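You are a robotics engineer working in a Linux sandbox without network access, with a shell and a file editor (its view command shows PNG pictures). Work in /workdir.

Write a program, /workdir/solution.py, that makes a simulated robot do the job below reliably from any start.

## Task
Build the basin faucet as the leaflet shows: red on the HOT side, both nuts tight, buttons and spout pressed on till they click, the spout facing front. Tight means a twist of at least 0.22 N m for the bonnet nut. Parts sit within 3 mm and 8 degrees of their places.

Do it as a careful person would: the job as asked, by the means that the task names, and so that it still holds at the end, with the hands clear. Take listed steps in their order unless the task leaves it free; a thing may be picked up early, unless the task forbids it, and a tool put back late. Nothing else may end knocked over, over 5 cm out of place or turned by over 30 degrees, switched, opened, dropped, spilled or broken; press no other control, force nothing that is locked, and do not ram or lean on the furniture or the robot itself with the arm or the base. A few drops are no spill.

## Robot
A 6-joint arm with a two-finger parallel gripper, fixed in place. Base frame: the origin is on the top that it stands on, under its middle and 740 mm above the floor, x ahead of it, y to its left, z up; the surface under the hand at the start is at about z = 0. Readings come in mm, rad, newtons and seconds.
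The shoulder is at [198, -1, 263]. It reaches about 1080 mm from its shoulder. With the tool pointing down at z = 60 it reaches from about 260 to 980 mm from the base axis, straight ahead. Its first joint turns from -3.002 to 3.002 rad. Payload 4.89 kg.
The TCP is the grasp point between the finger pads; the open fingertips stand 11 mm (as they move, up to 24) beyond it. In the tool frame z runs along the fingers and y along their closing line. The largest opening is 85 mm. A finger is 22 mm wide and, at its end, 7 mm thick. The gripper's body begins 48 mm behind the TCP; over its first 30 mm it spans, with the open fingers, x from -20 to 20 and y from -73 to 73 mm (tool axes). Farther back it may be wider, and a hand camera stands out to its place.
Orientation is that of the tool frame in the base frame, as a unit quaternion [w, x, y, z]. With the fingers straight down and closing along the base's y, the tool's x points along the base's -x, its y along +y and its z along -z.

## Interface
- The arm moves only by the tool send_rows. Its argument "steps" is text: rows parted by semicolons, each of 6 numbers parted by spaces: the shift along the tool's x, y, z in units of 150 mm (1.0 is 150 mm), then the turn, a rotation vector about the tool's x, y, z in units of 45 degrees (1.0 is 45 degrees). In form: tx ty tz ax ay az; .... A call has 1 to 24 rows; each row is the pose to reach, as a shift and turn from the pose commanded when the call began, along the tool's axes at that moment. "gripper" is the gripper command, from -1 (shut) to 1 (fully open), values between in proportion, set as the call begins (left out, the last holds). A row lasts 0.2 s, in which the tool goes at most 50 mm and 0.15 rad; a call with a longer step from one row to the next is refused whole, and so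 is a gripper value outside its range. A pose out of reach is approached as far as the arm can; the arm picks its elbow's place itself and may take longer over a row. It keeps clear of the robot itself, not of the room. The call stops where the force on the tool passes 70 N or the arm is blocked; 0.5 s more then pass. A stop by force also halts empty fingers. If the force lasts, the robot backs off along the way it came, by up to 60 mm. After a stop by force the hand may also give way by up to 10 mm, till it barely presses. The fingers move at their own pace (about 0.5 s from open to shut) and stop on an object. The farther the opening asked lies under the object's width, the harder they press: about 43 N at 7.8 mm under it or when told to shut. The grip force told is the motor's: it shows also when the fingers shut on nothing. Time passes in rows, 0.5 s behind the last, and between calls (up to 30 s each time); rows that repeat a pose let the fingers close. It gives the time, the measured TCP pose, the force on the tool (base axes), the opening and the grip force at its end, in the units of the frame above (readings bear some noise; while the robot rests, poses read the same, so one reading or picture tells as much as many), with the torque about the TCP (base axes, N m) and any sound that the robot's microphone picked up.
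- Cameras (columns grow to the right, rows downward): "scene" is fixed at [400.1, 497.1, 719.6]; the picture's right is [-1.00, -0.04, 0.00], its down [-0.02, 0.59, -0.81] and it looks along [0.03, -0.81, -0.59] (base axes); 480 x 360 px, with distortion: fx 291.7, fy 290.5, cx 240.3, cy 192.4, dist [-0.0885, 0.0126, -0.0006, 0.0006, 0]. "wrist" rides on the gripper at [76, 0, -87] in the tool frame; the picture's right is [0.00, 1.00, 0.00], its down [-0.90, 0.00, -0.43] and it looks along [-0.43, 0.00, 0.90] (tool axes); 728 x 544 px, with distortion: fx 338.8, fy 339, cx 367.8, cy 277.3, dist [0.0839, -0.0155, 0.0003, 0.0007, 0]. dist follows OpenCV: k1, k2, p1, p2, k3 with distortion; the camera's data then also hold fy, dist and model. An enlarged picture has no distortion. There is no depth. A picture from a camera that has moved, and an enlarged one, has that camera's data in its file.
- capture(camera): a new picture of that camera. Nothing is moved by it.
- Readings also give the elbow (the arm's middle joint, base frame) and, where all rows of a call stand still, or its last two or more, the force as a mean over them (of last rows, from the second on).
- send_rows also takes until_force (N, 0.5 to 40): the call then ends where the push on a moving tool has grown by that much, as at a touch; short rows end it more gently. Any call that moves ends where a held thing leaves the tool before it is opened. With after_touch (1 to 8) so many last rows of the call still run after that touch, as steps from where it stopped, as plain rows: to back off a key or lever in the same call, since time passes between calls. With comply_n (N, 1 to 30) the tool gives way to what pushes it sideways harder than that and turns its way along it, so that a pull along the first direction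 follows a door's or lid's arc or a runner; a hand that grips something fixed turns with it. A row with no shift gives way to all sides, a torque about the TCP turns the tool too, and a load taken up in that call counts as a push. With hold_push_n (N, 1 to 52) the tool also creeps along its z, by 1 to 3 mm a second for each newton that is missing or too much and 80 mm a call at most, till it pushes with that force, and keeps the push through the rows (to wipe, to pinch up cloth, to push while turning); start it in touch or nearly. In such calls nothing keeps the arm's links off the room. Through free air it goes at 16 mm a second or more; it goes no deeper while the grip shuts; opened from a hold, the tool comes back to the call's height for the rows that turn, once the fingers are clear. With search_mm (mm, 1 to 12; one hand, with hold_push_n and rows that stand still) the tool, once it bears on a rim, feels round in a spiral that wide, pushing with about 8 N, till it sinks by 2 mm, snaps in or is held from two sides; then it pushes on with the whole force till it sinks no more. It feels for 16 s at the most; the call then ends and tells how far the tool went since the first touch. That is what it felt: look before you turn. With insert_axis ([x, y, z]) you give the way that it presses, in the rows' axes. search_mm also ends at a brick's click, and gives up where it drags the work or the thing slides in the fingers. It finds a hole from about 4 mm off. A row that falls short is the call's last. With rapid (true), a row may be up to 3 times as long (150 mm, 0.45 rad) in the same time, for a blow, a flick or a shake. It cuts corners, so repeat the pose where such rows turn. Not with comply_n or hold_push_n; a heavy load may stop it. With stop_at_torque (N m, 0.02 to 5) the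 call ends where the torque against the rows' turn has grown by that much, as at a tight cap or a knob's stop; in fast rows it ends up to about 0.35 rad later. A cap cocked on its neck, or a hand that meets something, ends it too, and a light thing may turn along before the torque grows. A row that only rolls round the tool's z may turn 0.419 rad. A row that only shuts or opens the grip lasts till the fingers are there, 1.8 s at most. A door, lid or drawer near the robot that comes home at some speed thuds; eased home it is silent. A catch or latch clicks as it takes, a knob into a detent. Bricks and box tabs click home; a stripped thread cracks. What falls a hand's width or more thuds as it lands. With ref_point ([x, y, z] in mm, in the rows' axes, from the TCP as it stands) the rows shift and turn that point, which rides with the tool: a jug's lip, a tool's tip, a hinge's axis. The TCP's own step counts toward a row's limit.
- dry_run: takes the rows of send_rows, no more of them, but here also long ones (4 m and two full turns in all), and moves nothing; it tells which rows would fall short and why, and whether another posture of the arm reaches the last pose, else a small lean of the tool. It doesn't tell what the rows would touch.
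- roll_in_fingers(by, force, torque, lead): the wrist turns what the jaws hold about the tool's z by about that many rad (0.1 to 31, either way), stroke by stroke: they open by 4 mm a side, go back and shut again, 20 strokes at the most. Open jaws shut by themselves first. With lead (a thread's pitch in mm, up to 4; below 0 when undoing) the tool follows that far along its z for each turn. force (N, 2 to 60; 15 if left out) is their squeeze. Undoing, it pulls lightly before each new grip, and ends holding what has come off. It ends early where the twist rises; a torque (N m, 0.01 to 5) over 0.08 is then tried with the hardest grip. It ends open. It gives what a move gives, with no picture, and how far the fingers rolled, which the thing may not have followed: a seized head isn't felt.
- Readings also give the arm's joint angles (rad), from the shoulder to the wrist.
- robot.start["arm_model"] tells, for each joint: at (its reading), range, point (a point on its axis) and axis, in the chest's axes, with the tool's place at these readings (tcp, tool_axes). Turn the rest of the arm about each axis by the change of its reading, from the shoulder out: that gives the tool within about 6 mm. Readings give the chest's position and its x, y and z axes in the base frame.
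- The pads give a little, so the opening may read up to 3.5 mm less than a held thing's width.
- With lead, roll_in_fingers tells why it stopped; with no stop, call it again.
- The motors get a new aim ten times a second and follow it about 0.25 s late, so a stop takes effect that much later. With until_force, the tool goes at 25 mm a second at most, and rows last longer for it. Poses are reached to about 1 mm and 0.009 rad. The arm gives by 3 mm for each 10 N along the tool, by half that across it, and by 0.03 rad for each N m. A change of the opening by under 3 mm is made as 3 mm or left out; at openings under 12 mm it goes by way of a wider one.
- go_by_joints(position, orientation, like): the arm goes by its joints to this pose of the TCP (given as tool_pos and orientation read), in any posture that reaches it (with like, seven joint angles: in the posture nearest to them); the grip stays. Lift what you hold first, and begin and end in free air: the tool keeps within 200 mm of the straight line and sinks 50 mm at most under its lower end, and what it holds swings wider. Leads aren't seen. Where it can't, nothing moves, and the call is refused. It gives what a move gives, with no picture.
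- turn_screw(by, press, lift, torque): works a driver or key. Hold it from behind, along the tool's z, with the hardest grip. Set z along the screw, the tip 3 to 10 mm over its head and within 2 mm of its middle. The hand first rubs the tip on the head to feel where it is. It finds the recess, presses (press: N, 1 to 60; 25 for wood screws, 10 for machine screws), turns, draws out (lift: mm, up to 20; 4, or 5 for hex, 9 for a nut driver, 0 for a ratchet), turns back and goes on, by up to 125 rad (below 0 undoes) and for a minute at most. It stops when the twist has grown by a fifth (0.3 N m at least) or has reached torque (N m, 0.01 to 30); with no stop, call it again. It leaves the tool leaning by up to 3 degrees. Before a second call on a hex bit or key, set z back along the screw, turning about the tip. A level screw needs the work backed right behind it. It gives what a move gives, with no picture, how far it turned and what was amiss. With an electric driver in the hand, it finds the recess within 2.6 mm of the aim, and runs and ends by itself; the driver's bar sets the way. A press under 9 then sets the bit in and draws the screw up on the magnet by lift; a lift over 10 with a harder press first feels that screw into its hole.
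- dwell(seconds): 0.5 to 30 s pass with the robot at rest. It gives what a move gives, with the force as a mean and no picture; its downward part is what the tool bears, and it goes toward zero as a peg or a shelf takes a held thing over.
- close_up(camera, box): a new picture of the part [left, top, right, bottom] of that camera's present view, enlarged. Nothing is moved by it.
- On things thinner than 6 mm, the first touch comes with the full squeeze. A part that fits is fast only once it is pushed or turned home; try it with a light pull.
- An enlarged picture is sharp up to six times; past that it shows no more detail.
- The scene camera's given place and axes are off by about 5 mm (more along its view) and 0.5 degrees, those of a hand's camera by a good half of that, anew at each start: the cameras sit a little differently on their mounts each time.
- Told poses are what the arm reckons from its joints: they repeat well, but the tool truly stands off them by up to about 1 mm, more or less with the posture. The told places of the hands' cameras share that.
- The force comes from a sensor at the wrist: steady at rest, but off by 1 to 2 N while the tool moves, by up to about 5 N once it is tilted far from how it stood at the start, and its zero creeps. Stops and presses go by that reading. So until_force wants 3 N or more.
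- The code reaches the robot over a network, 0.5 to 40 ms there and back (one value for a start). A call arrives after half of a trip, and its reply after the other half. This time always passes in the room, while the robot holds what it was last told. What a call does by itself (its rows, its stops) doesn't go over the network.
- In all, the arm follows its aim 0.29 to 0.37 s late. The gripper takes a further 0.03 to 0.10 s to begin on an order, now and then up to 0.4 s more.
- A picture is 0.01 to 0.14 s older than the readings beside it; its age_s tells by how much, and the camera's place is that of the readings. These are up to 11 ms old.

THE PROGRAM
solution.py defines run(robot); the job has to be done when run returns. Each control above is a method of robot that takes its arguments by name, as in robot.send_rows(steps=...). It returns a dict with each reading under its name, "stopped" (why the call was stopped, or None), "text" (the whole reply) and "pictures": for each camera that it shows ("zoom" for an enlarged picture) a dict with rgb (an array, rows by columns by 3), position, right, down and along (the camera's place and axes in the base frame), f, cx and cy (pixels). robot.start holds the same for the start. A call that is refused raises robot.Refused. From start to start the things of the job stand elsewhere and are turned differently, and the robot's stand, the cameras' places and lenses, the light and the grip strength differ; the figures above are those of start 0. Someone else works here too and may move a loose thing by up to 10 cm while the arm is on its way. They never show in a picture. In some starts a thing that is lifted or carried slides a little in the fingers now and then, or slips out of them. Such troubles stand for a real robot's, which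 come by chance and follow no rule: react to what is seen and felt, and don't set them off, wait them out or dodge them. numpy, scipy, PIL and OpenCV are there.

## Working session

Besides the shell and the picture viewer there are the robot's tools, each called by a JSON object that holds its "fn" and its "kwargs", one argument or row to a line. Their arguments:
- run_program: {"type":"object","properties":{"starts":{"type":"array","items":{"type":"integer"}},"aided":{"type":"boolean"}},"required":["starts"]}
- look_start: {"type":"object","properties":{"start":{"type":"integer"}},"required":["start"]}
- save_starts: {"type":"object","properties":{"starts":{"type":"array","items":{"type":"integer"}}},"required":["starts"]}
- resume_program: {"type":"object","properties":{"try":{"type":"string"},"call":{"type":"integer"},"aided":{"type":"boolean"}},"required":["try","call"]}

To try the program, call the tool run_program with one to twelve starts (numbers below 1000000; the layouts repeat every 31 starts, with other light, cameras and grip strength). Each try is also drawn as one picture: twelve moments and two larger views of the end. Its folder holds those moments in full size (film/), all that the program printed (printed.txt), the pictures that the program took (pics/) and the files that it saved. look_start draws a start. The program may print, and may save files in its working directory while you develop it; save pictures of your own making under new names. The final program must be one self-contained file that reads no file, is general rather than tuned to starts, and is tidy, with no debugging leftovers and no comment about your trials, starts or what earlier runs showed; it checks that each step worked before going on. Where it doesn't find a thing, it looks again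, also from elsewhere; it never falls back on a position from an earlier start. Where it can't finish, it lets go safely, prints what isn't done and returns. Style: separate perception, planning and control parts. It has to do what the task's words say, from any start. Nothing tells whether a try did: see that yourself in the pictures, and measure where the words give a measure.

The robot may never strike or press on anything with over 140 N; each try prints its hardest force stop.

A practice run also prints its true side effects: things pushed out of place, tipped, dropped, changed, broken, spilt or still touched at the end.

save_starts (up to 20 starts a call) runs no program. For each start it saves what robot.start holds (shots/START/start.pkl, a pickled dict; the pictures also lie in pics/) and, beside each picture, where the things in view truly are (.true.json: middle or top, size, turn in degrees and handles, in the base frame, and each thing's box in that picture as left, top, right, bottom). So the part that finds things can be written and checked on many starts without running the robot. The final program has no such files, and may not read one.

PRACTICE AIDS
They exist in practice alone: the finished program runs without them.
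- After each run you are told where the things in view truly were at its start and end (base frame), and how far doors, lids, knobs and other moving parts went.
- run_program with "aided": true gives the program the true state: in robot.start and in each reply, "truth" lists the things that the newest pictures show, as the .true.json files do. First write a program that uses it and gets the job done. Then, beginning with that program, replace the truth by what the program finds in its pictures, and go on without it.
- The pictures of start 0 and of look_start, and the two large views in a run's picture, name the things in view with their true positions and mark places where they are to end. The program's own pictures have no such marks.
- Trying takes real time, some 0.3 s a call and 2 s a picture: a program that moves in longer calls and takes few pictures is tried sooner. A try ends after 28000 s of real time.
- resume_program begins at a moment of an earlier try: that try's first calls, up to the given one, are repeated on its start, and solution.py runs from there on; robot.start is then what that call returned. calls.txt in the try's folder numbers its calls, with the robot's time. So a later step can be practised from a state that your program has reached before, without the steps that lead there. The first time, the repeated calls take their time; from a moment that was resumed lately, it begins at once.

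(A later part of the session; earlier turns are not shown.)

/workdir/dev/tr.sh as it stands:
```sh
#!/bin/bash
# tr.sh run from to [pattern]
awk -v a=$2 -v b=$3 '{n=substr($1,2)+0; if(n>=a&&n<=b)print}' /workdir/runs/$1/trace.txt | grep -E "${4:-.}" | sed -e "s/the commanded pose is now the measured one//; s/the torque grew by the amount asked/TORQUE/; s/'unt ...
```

{"fn": "run_program", "kwargs": {
  "starts": [175,176,177,178,179,180,181,182,183,184,185,186],
  "aided": true
}}

```text
start 175: the program ran to its end; ended at 736 s after 421 calls; force stops 0; side effects: none; picture: runs/051_start175/film.png
truly, at the start (base frame, mm): valve cartridge middle [797.0, -430.0, 37.0], turned -38.0 degrees; trim cover middle [138.0, -414.0, 17.0], turned -145.0 degrees; cross handle middle [226.0, -319.0, 9.0], turned -65.0 degrees; valve cartridge middle [474.0, -429.0, 37.0], turned -64.0 degrees; trim cover middle [273.0, -195.0, 17.0], turned -178.0 degrees; cross handle middle [118.0, -304.0, 9.0], turned 104.0 degrees; spout seal middle [791.0, -195.0, 5.0], turned 10.0 degrees; lift rod middle [707.0, -338.0, 63.0], turned -162.0 degrees; bonnet nut middle [638.0, -221.0, 7.0], turned -153.0 degrees; bonnet nut middle [711.0, -126.0, 7.0], turned 172.0 degrees; swan spout middle [669.0, -394.0, 98.0], turned 18.0 degrees; valve rack middle [731.0, -329.0, 22.0], turned -162.0 degrees
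truly, at the end (base frame, mm): trim cover middle [502.0, -260.0, 67.0], turned -85.0 degrees; cross handle middle [501.0, -260.0, 93.0], turned -90.0 degrees; trim cover middle [398.0, -261.0, 67.0], turned -163.0 degrees; cross handle middle [398.0, -260.0, 93.0], turned 179.0 degrees; lift rod middle [452.0, -278.0, 87.0], turned -121.0 degrees; index button middle [502.0, -260.0, 110.0], turned 46.0 degrees; index button middle [398.0, -260.0, 110.0], turned 19.0 degrees; swan spout middle [450.0, -215.0, 137.0], turned -180.0 degrees; leaflet middle [450.0, -588.0, 133.0], turned 180.0 degrees
The faucet is built.

start 176: the program ran to its end; ended at 729 s after 451 calls; force stops 0; side effects: none; picture: runs/051_start176/film.png
truly, at the start (base frame, mm): valve cartridge middle [926.0, -188.0, 37.0], turned -147.0 degrees; trim cover middle [400.0, -330.0, 17.0], turned -3.0 degrees; cross handle middle [456.0, -415.0, 9.0], turned 35.0 degrees; valve cartridge middle [570.0, -349.0, 37.0], turned 111.0 degrees; trim cover middle [279.0, -200.0, 17.0], turned -77.0 degrees; cross handle middle [277.0, -527.0, 9.0], turned 98.0 degrees; spout seal middle [619.0, -117.0, 5.0], turned 110.0 degrees; lift rod middle [867.0, -388.0, 63.0], turned 142.0 degrees; bonnet nut middle [682.0, -321.0, 7.0], turned 150.0 degrees; index button middle [307.0, -353.0, 8.0], turned -75.0 degrees; bonnet nut middle [775.0, -165.0, 7.0], turned -171.0 degrees; index button middle [308.0, -267.0, 8.0], turned 31.0 degrees; swan spout middle [799.0, -388.0, 98.0], turned -39.0 degrees; leaflet middle [546.0, -592.0, 133.0], turned 177.0 degrees
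truly, at the end (base frame, mm): trim cover middle [601.0, -260.0, 67.0], turned 13.0 degrees; cross handle middle [602.0, -260.0, 93.0], turned 0.0 degrees; trim cover middle [498.0, -260.0, 67.0], turned -46.0 degrees; cross handle middle [498.0, -260.0, 93.0], turned 180.0 degrees; spout seal middle [550.0, -254.0, 55.0], turned -1.0 degrees; lift rod middle [552.0, -278.0, 87.0], turned 45.0 degrees; index button middle [602.0, -260.0, 110.0], turned -46.0 degrees; index button middle [498.0, -260.0, 110.0], turned 61.0 degrees; swan spout middle [550.0, -215.0, 137.0], turned 180.0 degrees; leaflet middle [546.0, -592.0, 133.0], turned 177.0 degrees
The faucet is built.

start 177: the program ran to its end; ended at 1036 s after 701 calls; force stops 0; side effects: none; picture: runs/051_start177/film.png
truly, at the start (base frame, mm): valve cartridge middle [687.0, -149.0, 37.0], turned 157.0 degrees; trim cover middle [609.0, -130.0, 17.0], turned -130.0 degrees; cross handle middle [603.0, -437.0, 9.0], turned 87.0 degrees; valve cartridge middle [817.0, -210.0, 37.0], turned -33.0 degrees; trim cover middle [422.0, -394.0, 17.0], turned 53.0 degrees; cross handle middle [456.0, -151.0, 9.0], turned -128.0 degrees; spout seal middle [836.0, -124.0, 5.0], turned 71.0 degrees; bonnet nut middle [711.0, -209.0, 7.0], turned 172.0 degrees; bonnet nut middle [719.0, -82.0, 7.0], turned -174.0 degrees; swan spout middle [729.0, -402.0, 98.0], turned -4.0 degrees
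truly, at the end (base frame, mm): trim cover middle [602.0, -261.0, 67.0], turned -134.0 degrees; cross handle middle [602.0, -261.0, 93.0], turned 90.0 degrees; trim cover middle [498.0, -261.0, 67.0], turned 82.0 degrees; cross handle middle [498.0, -260.0, 93.0], turned -180.0 degrees; spout seal middle [550.0, -254.0, 55.0], turned 69.0 degrees; lift rod middle [548.0, -278.0, 87.0], turned -146.0 degrees; index button middle [602.0, -260.0, 110.0], turned 74.0 degrees; index button middle [498.0, -260.0, 110.0], turned -68.0 degrees; swan spout middle [550.0, -215.0, 137.0], turned 180.0 degrees; leaflet middle [573.0, -611.0, 133.0], turned 179.0 degrees
The faucet is built.

start 178: the program ran to its end; ended at 841 s after 538 calls; force stops 0; side effects: none; picture: runs/051_start178/film.png
truly, at the start (base frame, mm): valve cartridge middle [767.0, -400.0, 37.0], turned 55.0 degrees; trim cover middle [314.0, -353.0, 17.0], turned 170.0 degrees; cross handle middle [439.0, -407.0, 9.0], turned -44.0 degrees; valve cartridge middle [794.0, -141.0, 37.0], turned 77.0 degrees; trim cover middle [444.0, -159.0, 17.0], turned 41.0 degrees; cross handle middle [177.0, -239.0, 9.0], turned -134.0 degrees; spout seal middle [910.0, -354.0, 5.0], turned -97.0 degrees; lift rod middle [594.0, -359.0, 63.0], turned -151.0 degrees; bonnet nut middle [525.0, -73.0, 7.0], turned 72.0 degrees; index button middle [166.0, -348.0, 8.0], turned -49.0 degrees; bonnet nut middle [751.0, -209.0, 7.0], turned -155.0 degrees; index button middle [229.0, -357.0, 8.0], turned -143.0 degrees; swan spout middle [567.0, -421.0, 98.0], turned 28.0 degrees; leaflet middle [436.0, -595.0, 133.0], turned 178.0 degrees
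truly, at the end (base frame, mm): trim cover middle [398.0, -260.0, 67.0], turned 170.0 degrees; cross handle middle [398.0, -260.0, 93.0], turned 0.0 degrees; trim cover middle [502.0, -261.0, 67.0], turned 72.0 degrees; cross handle middle [502.0, -261.0, 93.0], turned -90.0 degrees; lift rod middle [452.0, -278.0, 87.0], turned 166.0 degrees; index button middle [502.0, -260.0, 110.0], turned -5.0 degrees; index button middle [398.0, -260.0, 110.0], turned -114.0 degrees; swan spout middle [450.0, -215.0, 137.0], turned -180.0 degrees; valve rack middle [616.0, -346.0, 22.0], turned -152.0 degrees; leaflet middle [436.0, -595.0, 133.0], turned 178.0 degrees
The faucet is built.

start 179: the program ran to its end; ended at 689 s after 411 calls; force stops 0; side effects: none; picture: runs/051_start179/film.png
truly, at the start (base frame, mm): valve cartridge middle [703.0, -191.0, 37.0], turned 159.0 degrees; trim cover middle [522.0, -102.0, 17.0], turned -109.0 degrees; cross handle middle [553.0, -399.0, 9.0], turned -57.0 degrees; valve cartridge middle [621.0, -420.0, 37.0], turned 85.0 degrees; trim cover middle [211.0, -335.0, 17.0], turned -112.0 degrees; cross handle middle [320.0, -274.0, 9.0], turned 55.0 degrees; spout seal middle [677.0, -329.0, 5.0], turned 54.0 degrees; lift rod middle [852.0, -317.0, 63.0], turned -161.0 degrees; bonnet nut middle [727.0, -88.0, 7.0], turned -180.0 degrees; index button middle [285.0, -488.0, 8.0], turned 163.0 degrees; bonnet nut middle [801.0, -106.0, 7.0], turned -162.0 degrees; index button middle [461.0, -400.0, 8.0], turned 161.0 degrees; swan spout middle [815.0, -374.0, 98.0], turned 19.0 degrees
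truly, at the end (base frame, mm): trim cover middle [602.0, -261.0, 67.0], turned -153.0 degrees; cross handle middle [602.0, -260.0, 93.0], turned -90.0 degrees; trim cover middle [498.0, -260.0, 67.0], turned -52.0 degrees; cross handle middle [498.0, -260.0, 93.0], turned 90.0 degrees; spout seal middle [550.0, -254.0, 55.0], turned 32.0 degrees; lift rod middle [551.0, -279.0, 87.0], turned 135.0 degrees; index button middle [602.0, -260.0, 110.0], turned -153.0 degrees; index button middle [498.0, -260.0, 110.0], turned -169.0 degrees; swan spout middle [550.0, -215.0, 137.0], turned 179.0 degrees; leaflet middle [635.0, -576.0, 133.0], turned -177.0 degrees
The faucet is built.

start 180: the program ran to its end; ended at 755 s after 408 calls; force stops 0; side effects: none; picture: runs/051_start180/film.png
truly, at the start (base frame, mm): valve cartridge middle [500.0, 179.0, 37.0], turned -123.0 degrees; trim cover middle [305.0, 166.0, 17.0], turned 98.0 degrees; cross handle middle [257.0, -165.0, 9.0], turned -177.0 degrees; valve cartridge middle [669.0, 33.0, 37.0], turned 109.0 degrees; trim cover middle [301.0, -272.0, 17.0], turned -172.0 degrees; cross handle middle [415.0, -74.0, 9.0], turned 127.0 degrees; spout seal middle [699.0, 82.0, 5.0], turned -129.0 degrees; lift rod middle [591.0, 157.0, 63.0], turned -139.0 degrees; bonnet nut middle [337.0, 283.0, 7.0], turned 54.0 degrees; bonnet nut middle [489.0, 255.0, 7.0], turned -70.0 degrees; swan spout middle [579.0, 90.0, 98.0], turned 41.0 degrees; valve rack middle [611.0, 175.0, 22.0], turned -139.0 degrees
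truly, at the end (base frame, mm): trim cover middle [362.0, 66.0, 67.0], turned 84.0 degrees; cross handle middle [362.0, 65.0, 93.0], turned -135.0 degrees; trim cover middle [289.0, -9.0, 67.0], turned -171.0 degrees; cross handle middle [288.0, -9.0, 93.0], turned 135.0 degrees; spout seal middle [321.0, 33.0, 55.0], turned -141.0 degrees; lift rod middle [337.0, 14.0, 87.0], turned 0.0 degrees; index button middle [362.0, 65.0, 110.0], turned -35.0 degrees; index button middle [288.0, -9.0, 110.0], turned 90.0 degrees; swan spout middle [294.0, 60.0, 137.0], turned -135.0 degrees; leaflet middle [569.0, -220.0, 133.0], turned -132.0 degrees
The faucet is built.

start 181: the program ran to its end; ended at 790 s after 460 calls; force stops 0; side effects: none; picture: runs/051_start181/film.png
truly, at the start (base frame, mm): valve cartridge middle [912.0, -116.0, 37.0], turned -160.0 degrees; trim cover middle [549.0, -394.0, 17.0], turned 168.0 degrees; cross handle middle [482.0, -106.0, 9.0], turned -156.0 degrees; valve cartridge middle [736.0, -267.0, 14.0], turned 75.0 degrees; trim cover middle [312.0, -393.0, 17.0], turned -52.0 degrees; cross handle middle [356.0, -246.0, 9.0], turned 106.0 degrees; spout seal middle [626.0, -90.0, 5.0], turned 37.0 degrees; lift rod middle [805.0, -313.0, 63.0], turned 176.0 degrees; bonnet nut middle [680.0, -72.0, 7.0], turned -172.0 degrees; index button middle [160.0, -428.0, 8.0], turned -163.0 degrees; bonnet nut middle [749.0, -137.0, 7.0], turned -174.0 degrees; index button middle [353.0, -315.0, 8.0], turned -52.0 degrees; swan spout middle [748.0, -350.0, 98.0], turned -5.0 degrees
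truly, at the end (base frame, mm): trim cover middle [498.0, -260.0, 67.0], turned 157.0 degrees; cross handle middle [498.0, -260.0, 93.0], turned -180.0 degrees; trim cover middle [602.0, -259.0, 67.0], turned -33.0 degrees; cross handle middle [602.0, -260.0, 93.0], turned 90.0 degrees; spout seal middle [550.0, -254.0, 55.0], turned 91.0 degrees; lift rod middle [552.0, -278.0, 87.0], turned 135.0 degrees; index button middle [602.0, -260.0, 110.0], turned -103.0 degrees; index button middle [498.0, -260.0, 110.0], turned -21.0 degrees; swan spout middle [550.0, -215.0, 137.0], turned -180.0 degrees; leaflet middle [483.0, -603.0, 133.0], turned 178.0 degrees
The faucet is built.

start 182: the program ran to its end; ended at 727 s after 435 calls; force stops 0; side effects: none; picture: runs/051_start182/film.png
truly, at the start (base frame, mm): valve cartridge middle [444.0, -232.0, 37.0], turned -74.0 degrees; trim cover middle [692.0, -96.0, 17.0], turned 175.0 degrees; cross handle middle [462.0, -337.0, 9.0], turned -103.0 degrees; valve cartridge middle [555.0, 48.0, 37.0], turned 129.0 degrees; trim cover middle [931.0, -243.0, 17.0], turned -25.0 degrees; cross handle middle [812.0, -186.0, 9.0], turned 47.0 degrees; spout seal middle [327.0, -214.0, 5.0], turned 174.0 degrees; lift rod middle [547.0, -44.0, 63.0], turned -36.0 degrees; bonnet nut middle [396.0, -117.0, 7.0], turned -21.0 degrees; index button middle [795.0, -426.0, 8.0], turned -11.0 degrees; bonnet nut middle [332.0, 13.0, 7.0], turned -71.0 degrees; swan spout middle [615.0, -41.0, 98.0], turned 144.0 degrees; valve rack middle [526.0, -29.0, 22.0], turned -36.0 degrees
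truly, at the end (base frame, mm): trim cover middle [609.0, -242.0, 67.0], turned 179.0 degrees; cross handle middle [609.0, -241.0, 93.0], turned -45.0 degrees; trim cover middle [536.0, -168.0, 67.0], turned -29.0 degrees; cross handle middle [536.0, -168.0, 93.0], turned 45.0 degrees; spout seal middle [568.0, -209.0, 55.0], turned -159.0 degrees; lift rod middle [584.0, -191.0, 87.0], turned 77.0 degrees; index button middle [536.0, -168.0, 110.0], turned 3.0 degrees; index button middle [609.0, -242.0, 110.0], turned -177.0 degrees; swan spout middle [541.0, -237.0, 137.0], turned -45.0 degrees; valve rack middle [525.0, -28.0, 22.0], turned -36.0 degrees; leaflet middle [824.0, 27.0, 133.0], turned -41.0 degrees
cover on the HOT side: the arm stopped on its way (stopped in row 4: the held thing left the tool; the commanded pose is now the measured one)
The faucet is built.

start 183: the program ran to its end; ended at 749 s after 417 calls; force stops 0; side effects: none; picture: runs/051_start183/film.png
truly, at the start (base frame, mm): valve cartridge middle [529.0, -69.0, 37.0], turned 124.0 degrees; trim cover middle [312.0, -265.0, 17.0], turned 121.0 degrees; cross handle middle [450.0, -107.0, 9.0], turned -86.0 degrees; valve cartridge middle [588.0, 269.0, 37.0], turned 115.0 degrees; trim cover middle [316.0, 129.0, 17.0], turned -100.0 degrees; cross handle middle [238.0, -121.0, 9.0], turned 115.0 degrees; spout seal middle [679.0, 352.0, 5.0], turned -100.0 degrees; lift rod middle [586.0, 106.0, 63.0], turned -123.0 degrees; bonnet nut middle [447.0, 171.0, 7.0], turned -72.0 degrees; bonnet nut middle [475.0, 293.0, 7.0], turned -119.0 degrees; swan spout middle [592.0, 38.0, 98.0], turned 57.0 degrees; valve rack middle [600.0, 128.0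, 22.0], turned -123.0 degrees
truly, at the end (base frame, mm): trim cover middle [324.0, -43.0, 67.0], turned 125.0 degrees; cross handle middle [397.0, 29.0, 93.0], turned -45.0 degrees; trim cover middle [397.0, 29.0, 67.0], turned -115.0 degrees; cross handle middle [324.0, -44.0, 93.0], turned 135.0 degrees; spout seal middle [357.0, -3.0, 55.0], turned -169.0 degrees; lift rod middle [372.0, -21.0, 87.0], turned 0.0 degrees; index button middle [397.0, 30.0, 110.0], turned -119.0 degrees; index button middle [323.0, -44.0, 110.0], turned -23.0 degrees; swan spout middle [329.0, 24.0, 137.0], turned -135.0 degrees; leaflet middle [577.0, -243.0, 133.0], turned -135.0 degrees
The faucet is built.

start 184: the program ran to its end; ended at 869 s after 513 calls; force stops 0; side effects: none; picture: runs/051_start184/film.png
truly, at the start (base frame, mm): valve cartridge middle [727.0, -194.0, 37.0], turned -6.0 degrees; trim cover middle [455.0, -371.0, 17.0], turned 102.0 degrees; cross handle middle [145.0, -267.0, 9.0], turned 1.0 degrees; valve cartridge middle [583.0, -315.0, 37.0], turned 141.0 degrees; trim cover middle [250.0, -148.0, 17.0], turned 143.0 degrees; cross handle middle [512.0, -119.0, 9.0], turned -14.0 degrees; spout seal middle [929.0, -232.0, 5.0], turned 60.0 degrees; lift rod middle [755.0, -349.0, 63.0], turned -158.0 degrees; bonnet nut middle [625.0, -160.0, 7.0], turned -142.0 degrees; index button middle [191.0, -406.0, 8.0], turned 7.0 degrees; bonnet nut middle [700.0, -133.0, 7.0], turned -168.0 degrees; index button middle [303.0, -350.0, 8.0], turned -28.0 degrees; swan spout middle [721.0, -408.0, 98.0], turned 22.0 degrees
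truly, at the end (base frame, mm): trim cover middle [502.0, -260.0, 67.0], turned 119.0 degrees; cross handle middle [398.0, -260.0, 93.0], turned 90.0 degrees; trim cover middle [398.0, -261.0, 67.0], turned -173.0 degrees; cross handle middle [502.0, -260.0, 93.0], turned -1.0 degrees; lift rod middle [448.0, -278.0, 87.0], turned -45.0 degrees; index button middle [502.0, -260.0, 110.0], turned 52.0 degrees; index button middle [398.0, -260.0, 110.0], turned -13.0 degrees; swan spout middle [450.0, -215.0, 137.0], turned -180.0 degrees; leaflet middle [419.0, -570.0, 133.0], turned 176.0 degrees
handle on the HOT side: the handle is no longer where it was
handle on the HOT side: there was no room to take the handle
The faucet is built.

start 185: the program ran to its end; ended at 697 s after 413 calls; force stops 0; side effects: none; picture: runs/051_start185/film.png
truly, at the start (base frame, mm): valve cartridge middle [771.0, -297.0, 37.0], turned 78.0 degrees; trim cover middle [202.0, -513.0, 17.0], turned 132.0 degrees; cross handle middle [484.0, -434.0, 9.0], turned 15.0 degrees; valve cartridge middle [886.0, -204.0, 37.0], turned 74.0 degrees; trim cover middle [594.0, -381.0, 17.0], turned 108.0 degrees; cross handle middle [336.0, -439.0, 9.0], turned 81.0 degrees; spout seal middle [591.0, -115.0, 5.0], turned -66.0 degrees; lift rod middle [848.0, -391.0, 63.0], turned 166.0 degrees; bonnet nut middle [707.0, -148.0, 7.0], turned -151.0 degrees; index button middle [393.0, -317.0, 8.0], turned -151.0 degrees; bonnet nut middle [830.0, -301.0, 7.0], turned 4.0 degrees; index button middle [512.0, -349.0, 8.0], turned 113.0 degrees; swan spout middle [786.0, -419.0, 98.0], turned -14.0 degrees
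truly, at the end (base frame, mm): trim cover middle [498.0, -261.0, 67.0], turned 177.0 degrees; cross handle middle [602.0, -260.0, 93.0], turned 0.0 degrees; trim cover middle [602.0, -261.0, 67.0], turned 123.0 degrees; cross handle middle [498.0, -260.0, 93.0], turned 90.0 degrees; spout seal middle [550.0, -254.0, 55.0], turned -3.0 degrees; lift rod middle [552.0, -278.0, 87.0], turned 148.0 degrees; index button middle [602.0, -260.0, 110.0], turned -137.0 degrees; index button middle [498.0, -260.0, 110.0], turned 129.0 degrees; swan spout middle [550.0, -215.0, 137.0], turned -180.0 degrees; leaflet middle [550.0, -592.0, 133.0], turned -179.0 degrees
The faucet is built.

start 186: the program ran to its end; ended at 768 s after 446 calls; force stops 0; side effects: none; picture: runs/051_start186/film.png
truly, at the start (base frame, mm): valve cartridge middle [609.0, -323.0, 38.0], turned 36.0 degrees; trim cover middle [640.0, -164.0, 17.0], turned 74.0 degrees; cross handle middle [332.0, -367.0, 9.0], turned -95.0 degrees; valve cartridge middle [869.0, -200.0, 37.0], turned -72.0 degrees; trim cover middle [438.0, -461.0, 17.0], turned 66.0 degrees; cross handle middle [604.0, -389.0, 9.0], turned 7.0 degrees; spout seal middle [718.0, -347.0, 5.0], turned -136.0 degrees; bonnet nut middle [708.0, -75.0, 7.0], turned 42.0 degrees; index button middle [288.0, -469.0, 8.0], turned 112.0 degrees; bonnet nut middle [841.0, -130.0, 7.0], turned -161.0 degrees; index button middle [470.0, -374.0, 8.0], turned 136.0 degrees; swan spout middle [806.0, -321.0, 98.0], turned -25.0 degrees
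truly, at the end (base frame, mm): trim cover middle [602.0, -261.0, 67.0], turned 29.0 degrees; cross handle middle [602.0, -260.0, 93.0], turned -90.0 degrees; trim cover middle [499.0, -260.0, 67.0], turned 81.0 degrees; cross handle middle [498.0, -260.0, 93.0], turned 0.0 degrees; spout seal middle [550.0, -254.0, 55.0], turned -151.0 degrees; lift rod middle [552.0, -278.0, 87.0], turned 135.0 degrees; index button middle [602.0, -260.0, 110.0], turned 155.0 degrees; index button middle [498.0, -260.0, 110.0], turned 151.0 degrees; swan spout middle [550.0, -215.0, 137.0], turned 180.0 degrees; leaflet middle [544.0, -608.0, 133.0], turned 179.0 degrees
nut on the COLD side: the nut stuck 3 mm above its seat
The faucet is built.
```

```bash
cd /workdir; grep -E "build_in|SETBACK|set_down|search|drag" runs/051_start177/trace.txt | cut -c1-150; echo; grep -E "SETBACK|set_down|search|drag" runs/051_start184/trace.txt | cut -c1-150; echo;  grep -E "SETBACK|set_down|search|drag" runs/051_start186/trace.txt | cut -c1-150
```

```text
[41 91s] build_in red cartridge on the HOT side -> None (6.6s)
[59 118s] build_in blue cartridge on the COLD side -> None (3.8s)
[132 232s] build_in nut on the HOT side -> None (4.3s)
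[458 621s] build_in nut on the COLD side -> None (5.1s)
[481 658s] build_in cover on the HOT side -> None (4.8s)
[500 688s] build_in cover on the COLD side -> None (4.8s)
[518 716s] build_in handle on the HOT side -> None (6.3s)
[537 746s] build_in handle on the COLD side -> None (5.9s)
[562 780s] build_in red button on the HOT side -> None (3.4s)
[586 810s] build_in blue button on the COLD side -> None (3.4s)
[622 877s] build_in spout seal -> None (4.5s)
[646 932s] build_in spout -> None (14.4s)
[662 969s] search rod [ 783.78 -364.34   62.94] -> None (3.9s)
[695 1023s] build_in lift rod -> None (12.1s)

[60 114s] set_down Placing(c10.0 o35 seat0 [-120.  120.    0.]) -> None 
[262 420s] SETBACK the handle is no longer where it was
[274 446s] drag handle@[391.   -3.4   0.6] lean0.0 q0.36 -> [, [-0. -1.  0.]] 
[279 464s] drag_clear handle@[391.   -3.4   0.6] lean0.0 q0.36 -> None 
[279 464s] SETBACK there was no room to take the handle
[322 548s] set_down Placing(c11.3 o75 seat0 [ -40. -200.    0.]) -> None 
[411 674s] set_down Placing(c10.0 o43 seat0 [-240. -120.    0.]) -> None 

[149 273s]    send 3 {'hold_push_n': 12, 'search_mm': 2} [52.2 -0.3 89.7] j6 1.801 F [-0.6, 0.1, 0.8] Mz 0.01 w 34.8 g 38.9 the tool went since the fi
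[151 281s]    send 3 {'hold_push_n': 12, 'search_mm': 3} [52.6 -0.5 89.8] j6 1.798 F [1.1, -0.2, 0.2] Mz -0.01 w 34.8 g 38.4 the tool went since the f
[153 288s]    send 3 {'hold_push_n': 12, 'search_mm': 4} [51.9 -0.7 89.7] j6 1.796 F [-0.8, -0.1, 1.3] Mz 0.0 w 34.8 g 38.3 the tool went since the fi
[154 290s] SETBACK the nut stuck 3 mm above its seat
[161 302s] set_down Placing(c11.4 o54 seat0 [  40. -200.    0.]) -> None 
[323 554s]    send 3 {'hold_push_n': 12, 'search_mm': 2} [-53.8  -1.  130.6] j6 -1.442 F [-0.2, 0.1, 2.2] Mz 0.0 w 17.5 g 40.0 the tool went since the
```

```bash
cd /workdir; W=170 dev/tr.sh 051_start177 132 215 | grep -v "truth" | head -90
```

```text
[132 232s] part_on_axis -> nut@[-52. -0.3 58.1] lean0.1 q0.62 
[132 232s] inspect nut on the HOT side -> nut@[-52. -0.3 58.1] lean0.1 q0.62 
[132 232s] build_in nut on the HOT side -> None (4.3s)
[134 235s] bench cover[ -59 -131]0.82, nut[-169 -179]0.77, seal[-286 -136]0.62
[135 235s] pinpoint -> nut@[-169. -179. 0.2] lean0.0 q0.82 
[135 235s] pinpoint -> nut@[-168.7 -178.9 14.2] lean180.0 q0.48 
[135 235s] grasps nut@[-169. -179. 0.2] lean0.0 q0.77 nut on the COLD side -> [Grasp(c1.3 o54 w36 fit1 tilt0 [ 0. 0. 25.15]), Grasp(c1.4 o54 w36 fit1 tilt0 [ 0. 0. 25.15]
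[138 238s] pinpoint -> nut@[-169.2 -179. 0.2] lean0.0 q0.85 
[139 239s] send 2 [-169.6 -178.3 64.4] j6 -0.583 F [-0.2, 0.6, -0.9] Mz 0.01 w 54.1 g 0.0 
[140 242s] send 9 {uf: 6} [-169.9 -178.2 25.2] j6 -0.583 F [-0.6, 0.3, 0.2] Mz 0.01 w 54.1 g 0.1 
[141 243s] send 1 {g: -1.0} [-169.9 -178.2 25.2] j6 -0.585 F [-0.6, 0.3, 0.5] Mz 0.01 w 35.6 g 41.2 
[142 243s] fit_in_hand -> nut@[-169.1 -178.1 0.3] lean0.2 q0.83 
[142 243s] fit_slipped -> nut@[-169.2 -178.1 0.4] lean0.8 q0.82 
[142 243s] check_load 3.50 -> True 
[145 249s] fit_in_hand -> nut@[ 52. -0.4 145.2] lean0.2 q0.78 
[145 249s] fit_slipped -> nut@[ 52.2 -0.6 145.7] lean0.7 q0.80 
[145 249s] check_load -> True 
[146 251s] send 2 [ 51.2 -0.7 170.1] j6 -0.525 F [-0.1, 0.4, -0.6] Mz 0.01 w 35.6 g 41.9 
[146 251s] bring nut on the COLD side -> Placing(c0.3 o54 seat1 [52. 0. 61.5]) 
[147 256s] send 23 {uf: 5} [50.9 0.2 86.4] j6 -0.527 F [-0.3, 0.6, 0.3] Mz 0.04 w 35.1 g 41.3 stopped in row 23: touch
[148 257s] send 1 {g: 0.27} [51. 0.2 86.3] j6 -0.527 F [-0.6, 0.6, -0.3] Mz 0.03 w 54.3 g 0.1 
[150 258s] part_on_axis -> nut@[51.8 -0.3 62.3] lean0.1 q0.65 
[150 258s] inspect nut on the COLD side -> nut@[51.8 -0.3 62.3] lean0.1 q0.65 
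[150 258s] stroke [ 497.86 -259.7 69.26] 18.15 47 -> [, 2.49] 
[152 266s] send 11 {uf: 6} [51.7 -0.7 87.5] j6 -2.192 F [-0.2, 0.2, -0.1] Mz 0.0 w 47.6 g 0.1 
[153 267s] send 2 [51.6 -0.7 87.6] j6 -2.192 F [-0.2, 0.3, 0.2] Mz 0.01 w 47.6 g 0.1 
[154 268s] send 2 [51.6 -0.7 87.6] j6 -2.192 F [-0.2, 0.4, -0.3] Mz 0.01 w 47.6 g 0.0 
[155 269s] send 1 {g: -0.22} [51.9 -0.7 87.7] j6 -2.192 F [-0.3, 0.2, 0.2] Mz 0.01 w 34.8 g 20.4 
[156 272s] send 8 {'stop_at_torque': 0.15} [51.8 -0.2 87.1] j6 0.145 F [-0.3, 0.1, 0.1] Mz 0.02 w 34.8 g 20.3 
[157 273s] send 1 {g: 0.11} [51.8 -0.2 87. ] j6 0.145 F [-0.1, 0.4, 0.2] Mz 0.0 w 47.3 g 0.1 
[159 276s] send 2 [51.8 -0.2 87.4] j6 -2.197 F [-0.4, 0.7, -0.1] Mz 0.0 w 47.3 g 0.0 
[160 277s] send 1 {g: -0.22} [51.9 -0.2 87.5] j6 -2.197 F [-0.9, 1.4, 2.6] Mz 0.01 w 35.9 g 20.2 
[161 280s] send 8 {'stop_at_torque': 0.15} [52.1 -0.1 86.9] j6 0.143 F [-0.1, 0.5, -0.4] Mz 0.04 w 35.9 g 19.6 
[162 281s] send 1 {g: 0.11} [52.2 -0.2 86.9] j6 0.152 F [-0.3, 0.5, -0.3] Mz 0.01 w 47.3 g 0.1 
[164 284s] send 2 [52.2 -0.1 86.7] j6 -2.192 F [-0.5, 0.3, -0.3] Mz 0.01 w 47.3 g 0.1 
[165 285s] send 1 {g: -0.22} [52. -0.1 86.8] j6 -2.192 F [-0.8, 0.6, 2.5] Mz 0.03 w 34.8 g 20.0 
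[166 288s] send 8 {'stop_at_torque': 0.15} [52. 0. 86.2] j6 0.143 F [-0.2, 0.2, 0.0] Mz 0.04 w 34.8 g 19.7 
[167 289s] send 1 {g: 0.11} [52. 0. 86.2] j6 0.143 F [-0.2, 0.2, -0.2] Mz 0.0 w 47.3 g 0.0 
[169 292s] send 2 [52. 0. 86.] j6 -2.194 F [-0.3, 0.8, -0.5] Mz 0.0 w 47.3 g 0.0 
[170 294s] send 1 {g: -0.22} [52. 0. 86.1] j6 -2.201 F [-0.1, 0.5, -0.3] Mz 0.01 w 35.9 g 20.6 
[171 296s] send 8 {'stop_at_torque': 0.15} [51.8 -0.3 85.9] j6 0.147 F [-0.4, 0.6, 0.2] Mz 0.04 w 35.9 g 20.5 
[172 297s] send 1 {g: 0.11} [51.9 -0.3 85.8] j6 0.147 F [-0.3, 0.7, -0.1] Mz 0.01 w 47.3 g 0.1 
[174 300s] send 2 [51.8 -0.4 85.6] j6 -2.196 F [-0.6, 0.4, -0.2] Mz 0.01 w 47.3 g 0.0 
[175 302s] send 1 {g: -0.22} [51.9 -0.4 85.7] j6 -2.194 F [-0.5, 0.7, -0.3] Mz 0.01 w 35.1 g 21.4 
[176 304s] send 8 {'stop_at_torque': 0.15} [52. -0.2 85.1] j6 0.147 F [-0.2, 0.1, -0.3] Mz 0.02 w 35.1 g 20.1 
[177 305s] send 1 {g: 0.11} [52. -0.2 85.1] j6 0.147 F [0.0, -0.1, -0.5] Mz 0.0 w 47.6 g 0.0 
[179 308s] send 2 [52. -0.3 84.9] j6 -2.196 F [-0.5, 0.1, -0.6] Mz 0.01 w 47.6 g 0.0 
[180 309s] send 1 {g: -0.22} [52.1 -0.4 85. ] j6 -2.197 F [0.1, -0.1, -0.5] Mz 0.01 w 35.9 g 20.5 
[181 312s] send 8 {'stop_at_torque': 0.15} [52. 0.1 84.3] j6 0.148 F [0.0, 0.7, -0.3] Mz 0.04 w 35.9 g 20.0 
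[182 313s] send 1 {g: 0.11} [52. 0.1 84.3] j6 0.148 F [0.2, 0.7, -0.3] Mz 0.01 w 47.3 g 0.0 
[184 317s] send 2 [51.9 0.1 84. ] j6 -2.199 F [-0.4, 0.1, -0.3] Mz 0.0 w 47.3 g 0.0 
[185 318s] send 1 {g: -0.22} [52.1 0. 84.2] j6 -2.199 F [-0.7, 0.0, -0.3] Mz 0.01 w 35.1 g 20.1 
[186 320s] send 8 {'stop_at_torque': 0.15} [52.3 -0.2 83.7] j6 0.143 F [0.2, 0.6, -0.4] Mz 0.05 w 35.1 g 19.6 
[187 321s] send 1 {g: 0.11} [52.3 -0.2 83.7] j6 0.143 F [0.2, 0.3, -0.4] Mz 0.01 w 46.8 g 0.1 
[189 325s] send 2 [52.3 -0.3 83.5] j6 -2.199 F [-0.1, 0.5, -0.3] Mz 0.01 w 46.8 g 0.0 
[190 326s] send 1 {g: -0.22} [52.2 -0.3 83.6] j6 -2.197 F [0.4, 0.3, 0.2] Mz -0.03 w 35.6 g 20.2 
[191 328s] send 8 {'stop_at_torque': 0.15} [51.7 0.1 83.1] j6 0.145 F [-0.3, 0.6, 0.5] Mz 0.08 w 35.6 g 19.5 
[192 329s] send 1 {g: 0.11} [51.7 0.1 83. ] j6 0.145 F [-0.3, 0.6, 0.3] Mz 0.01 w 47.3 g 0.1 
[194 333s] send 2 [51.7 0. 82.9] j6 -2.197 F [-0.4, 0.2, 0.0] Mz 0.01 w 47.3 g 0.0 
[195 334s] send 1 {g: -0.22} [51.8 0. 83. ] j6 -2.197 F [-0.2, 0.0, 0.3] Mz 0.02 w 35.6 g 20.1 
[196 335s] send 8 {'stop_at_torque': 0.15} [51.8 0. 83. ] j6 -2.061 F [-0.3, 0.3, 0.2] Mz -0.02 w 35.1 g 19.3 stopped in row 3: TORQUE; 
[197 336s] send 1 {g: -1.0} [51.8 0. 83.1] j6 -2.066 F [-0.1, 0.0, 0.1] Mz 0.04 w 35.1 g 40.1 
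[198 337s] send 2 [51.7 0. 83.1] j6 -2.049 F [-0.3, 0.7, 0.1] Mz 0.0 w 35.1 g 39.4 
[199 338s] send 2 [51.7 0. 83.1] j6 -2.032 F [-0.4, 0.6, -0.5] Mz 0.0 w 35.1 g 39.4 
[200 339s] send 2 [51.7 0. 83.1] j6 -2.007 F [-0.4, 0.5, -0.1] Mz 0.05 w 35.1 g 39.0 
[201 340s] send 2 [51.7 0. 83.1] j6 -1.99 F [-0.2, 0.4, -0.1] Mz 0.05 w 35.1 g 38.8 
[202 341s] send 2 [51.7 0. 83.1] j6 -1.967 F [-0.6, 0.5, 0.0] Mz 0.05 w 35.1 g 39.3 
[203 342s] send 2 [51.7 0. 83.1] j6 -1.951 F [-0.7, 0.2, -0.4] Mz 0.03 w 35.1 g 38.9 
[204 344s] send 2 [51.7 0. 83.1] j6 -1.93 F [-0.7, 0.4, 0.0] Mz 0.03 w 35.1 g 38.5 
[205 345s] send 2 [51.7 0. 83.1] j6 -1.908 F [-0.3, 0.1, -0.1] Mz 0.05 w 35.1 g 38.6 
[206 346s] send 2 [51.7 0. 83.1] j6 -1.892 F [-0.3, 0.3, 0.0] Mz 0.04 w 35.1 g 39.0 
[206 346s] pull_tight [ 497.86 -259.7 69.26] 2.41 0.01 -> 0.03 
[207 347s] send 1 {g: 0.11} [51.7 -0.1 83.1] j6 -1.892 F [-0.6, 0.7, -0.2] Mz 0.0 w 47.3 g 0.0 
[208 348s] send 2 [51.7 0. 83. ] j6 -2.203 F [-0.6, 0.2, -0.1] Mz 0.01 w 47.3 g 0.0 
[209 349s] send 2 [51.7 0. 83. ] j6 -2.203 F [-0.4, 0.4, -0.3] Mz 0.01 w 47.3 g 0.1 
[210 350s] send 1 {g: -0.22} [51.8 -0.1 83.2] j6 -2.203 F [-0.8, 0.3, -0.1] Mz 0.02 w 35.6 g 20.5 
[211 351s] send 8 {'stop_at_torque': 0.15} [51.8 0. 83.3] j6 -2.03 F [-0.9, 0.2, -0.1] Mz 0.02 w 34.8 g 17.4 stopped in row 3: TORQUE; 
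[212 352s] send 1 {g: -1.0} [51.8 0. 83.3] j6 -2.072 F [-0.3, 0.6, 0.2] Mz -0.01 w 34.8 g 40.4 
[213 354s] send 2 [51.8 0. 83.3] j6 -2.049 F [-0.3, 0.5, -0.1] Mz 0.05 w 34.8 g 40.5 
[214 355s] send 2 [51.8 0. 83.3] j6 -2.028 F [-0.2, 0.4, -0.6] Mz 0.05 w 34.8 g 40.9 
[215 356s] send 2 [51.8 0. 83.3] j6 -2.011 F [-0.2, 0.4, -0.5] Mz 0.04 w 34.8 g 40.4 
```

```bash
cd /workdir; W=230 dev/tr.sh 051_start186 136 160 | head -50
```

```text
[138 249s] truth [('et nut', (-158.0, -187.2), 0.0, 0, 42.0)]
[138 249s] pinpoint -> nut@[-157.4 -185. 0.1] lean0.0 q0.84 
[139 250s] send 2 [-156.9 -185.6 63.6] j6 1.768 F [-0.4, 0.2, 0.8] Mz -0.01 w 54.0 g 0.2 
[140 252s] send 9 {uf: 6} [-157.5 -185.2 25.3] j6 1.768 F [-0.5, 0.2, 0.8] Mz 0.0 w 54.0 g 0.1 
[141 254s] send 1 {g: -1.0} [-157.5 -185.2 25.5] j6 1.768 F [-0.2, 0.2, 0.9] Mz -0.01 w 35.2 g 39.5 
[142 254s] truth [('et nut', (-158.0, -187.2), 0.0, 0, 42.0)]
[142 254s] fit_in_hand -> nut@[-157. -185. 0.2] lean0.2 q0.76 
[142 254s] fit_slipped -> nut@[-157.3 -185.3 0.9] lean0.8 q0.86 
[142 254s] check_load 3.50 -> True 
[145 260s] truth [('tridge', (51.2, -0.2), 38.0, 0, -103.0), ('et nut', (50.2, -1.2), 145.0, 0, 12.0)]
[145 260s] fit_in_hand -> nut@[ 52.1 -0.3 144.8] lean0.4 q0.81 
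[145 260s] fit_slipped -> nut@[ 51.9 -0.4 145.2] lean0.9 q0.81 
[145 260s] check_load -> True 
[146 261s] send 2 [ 51.6 -0.2 169.9] j6 1.815 F [0.0, 0.4, 0.3] Mz -0.01 w 34.8 g 38.7 
[146 261s] bring nut on the COLD side -> Placing(c0.3 o54 seat1 [52. 0. 61.5]) 
[147 266s] send 23 {uf: 5} [51.8 -0. 90.3] j6 1.817 F [-0.3, -0.1, 0.6] Mz -0.01 w 34.8 g 38.8 stopped in row 22: touch
[148 267s] send 3 {uf: 7} [51.8 0.1 89.8] j6 1.815 F [-0.5, 0.0, 1.1] Mz 0.0 w 34.8 g 38.6 stopped in row 3: touch
[149 273s] send 3 {'hold_push_n': 12, 'search_mm': 2} [52.2 -0.3 89.7] j6 1.801 F [-0.6, 0.1, 0.8] Mz 0.01 w 34.8 g 38.9 the tool went since the first touch: [-0.7, 0.3, 0.0] | stopped in row 3: it sank and bears again, or is held
[150 274s] send 3 {uf: 12} [52.1 -0.2 89.6] j6 1.801 F [-0.5, 0.2, 0.8] Mz 0.01 w 34.8 g 38.3 stopped in row 3: touch
[151 281s] send 3 {'hold_push_n': 12, 'search_mm': 3} [52.6 -0.5 89.8] j6 1.798 F [1.1, -0.2, 0.2] Mz -0.01 w 34.8 g 38.4 the tool went since the first touch: [-0.5, 0.4, 0.2] | stopped in row 3: it sank and bears again, or is hel
[152 282s] send 3 {uf: 12} [52.6 -0.5 89.7] j6 1.798 F [0.1, 0.0, 1.1] Mz 0.0 w 34.8 g 38.5 stopped in row 3: touch
[153 288s] send 3 {'hold_push_n': 12, 'search_mm': 4} [51.9 -0.7 89.7] j6 1.796 F [-0.8, -0.1, 1.3] Mz 0.0 w 34.8 g 38.3 the tool went since the first touch: [0.6, 0.3, 0.1] | stopped in row 3: it sank and bears again, or is held 
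[154 290s] send 3 {uf: 12} [51.8 -0.7 89.6] j6 1.796 F [-0.4, -0.4, 1.3] Mz -0.02 w 34.8 g 38.8 stopped in row 3: touch
[154 290s] SETBACK the nut stuck 3 mm above its seat
[156 291s] truth [('tridge', (51.2, -1.2), 38.0, 0, -103.0), ('et nut', (51.2, -1.2), 101.0, 1, 15.0)]
[156 291s] fit_in_hand -> nut@[ 50.5 -1.3 104.5] lean1.6 q0.63 
[156 291s] fit_slipped -> nut@[ 52. -0.3 102.4] lean1.5 q0.80 
[156 291s] check_load -> True 
[158 297s] send 2 [ 40.4 -198.5 56.3] j6 1.911 F [-0.2, -0.1, 0.3] Mz 0.02 w 34.8 g 38.4 
[158 297s] bring nut on the COLD side -> Placing(c11.4 o54 seat0 [ 40. -200. 0.]) 
[159 300s] send 15 {uf: 4} [ 40. -198.4 30.4] j6 1.911 F [-0.3, 0.7, 0.9] Mz 0.01 w 34.8 g 39.1 stopped in row 9: touch
[160 301s] send 1 {g: 0.27} [ 40. -198.5 30.4] j6 1.911 F [-0.4, 0.5, 0.8] Mz 0.0 w 54.0 g 0.0 
```

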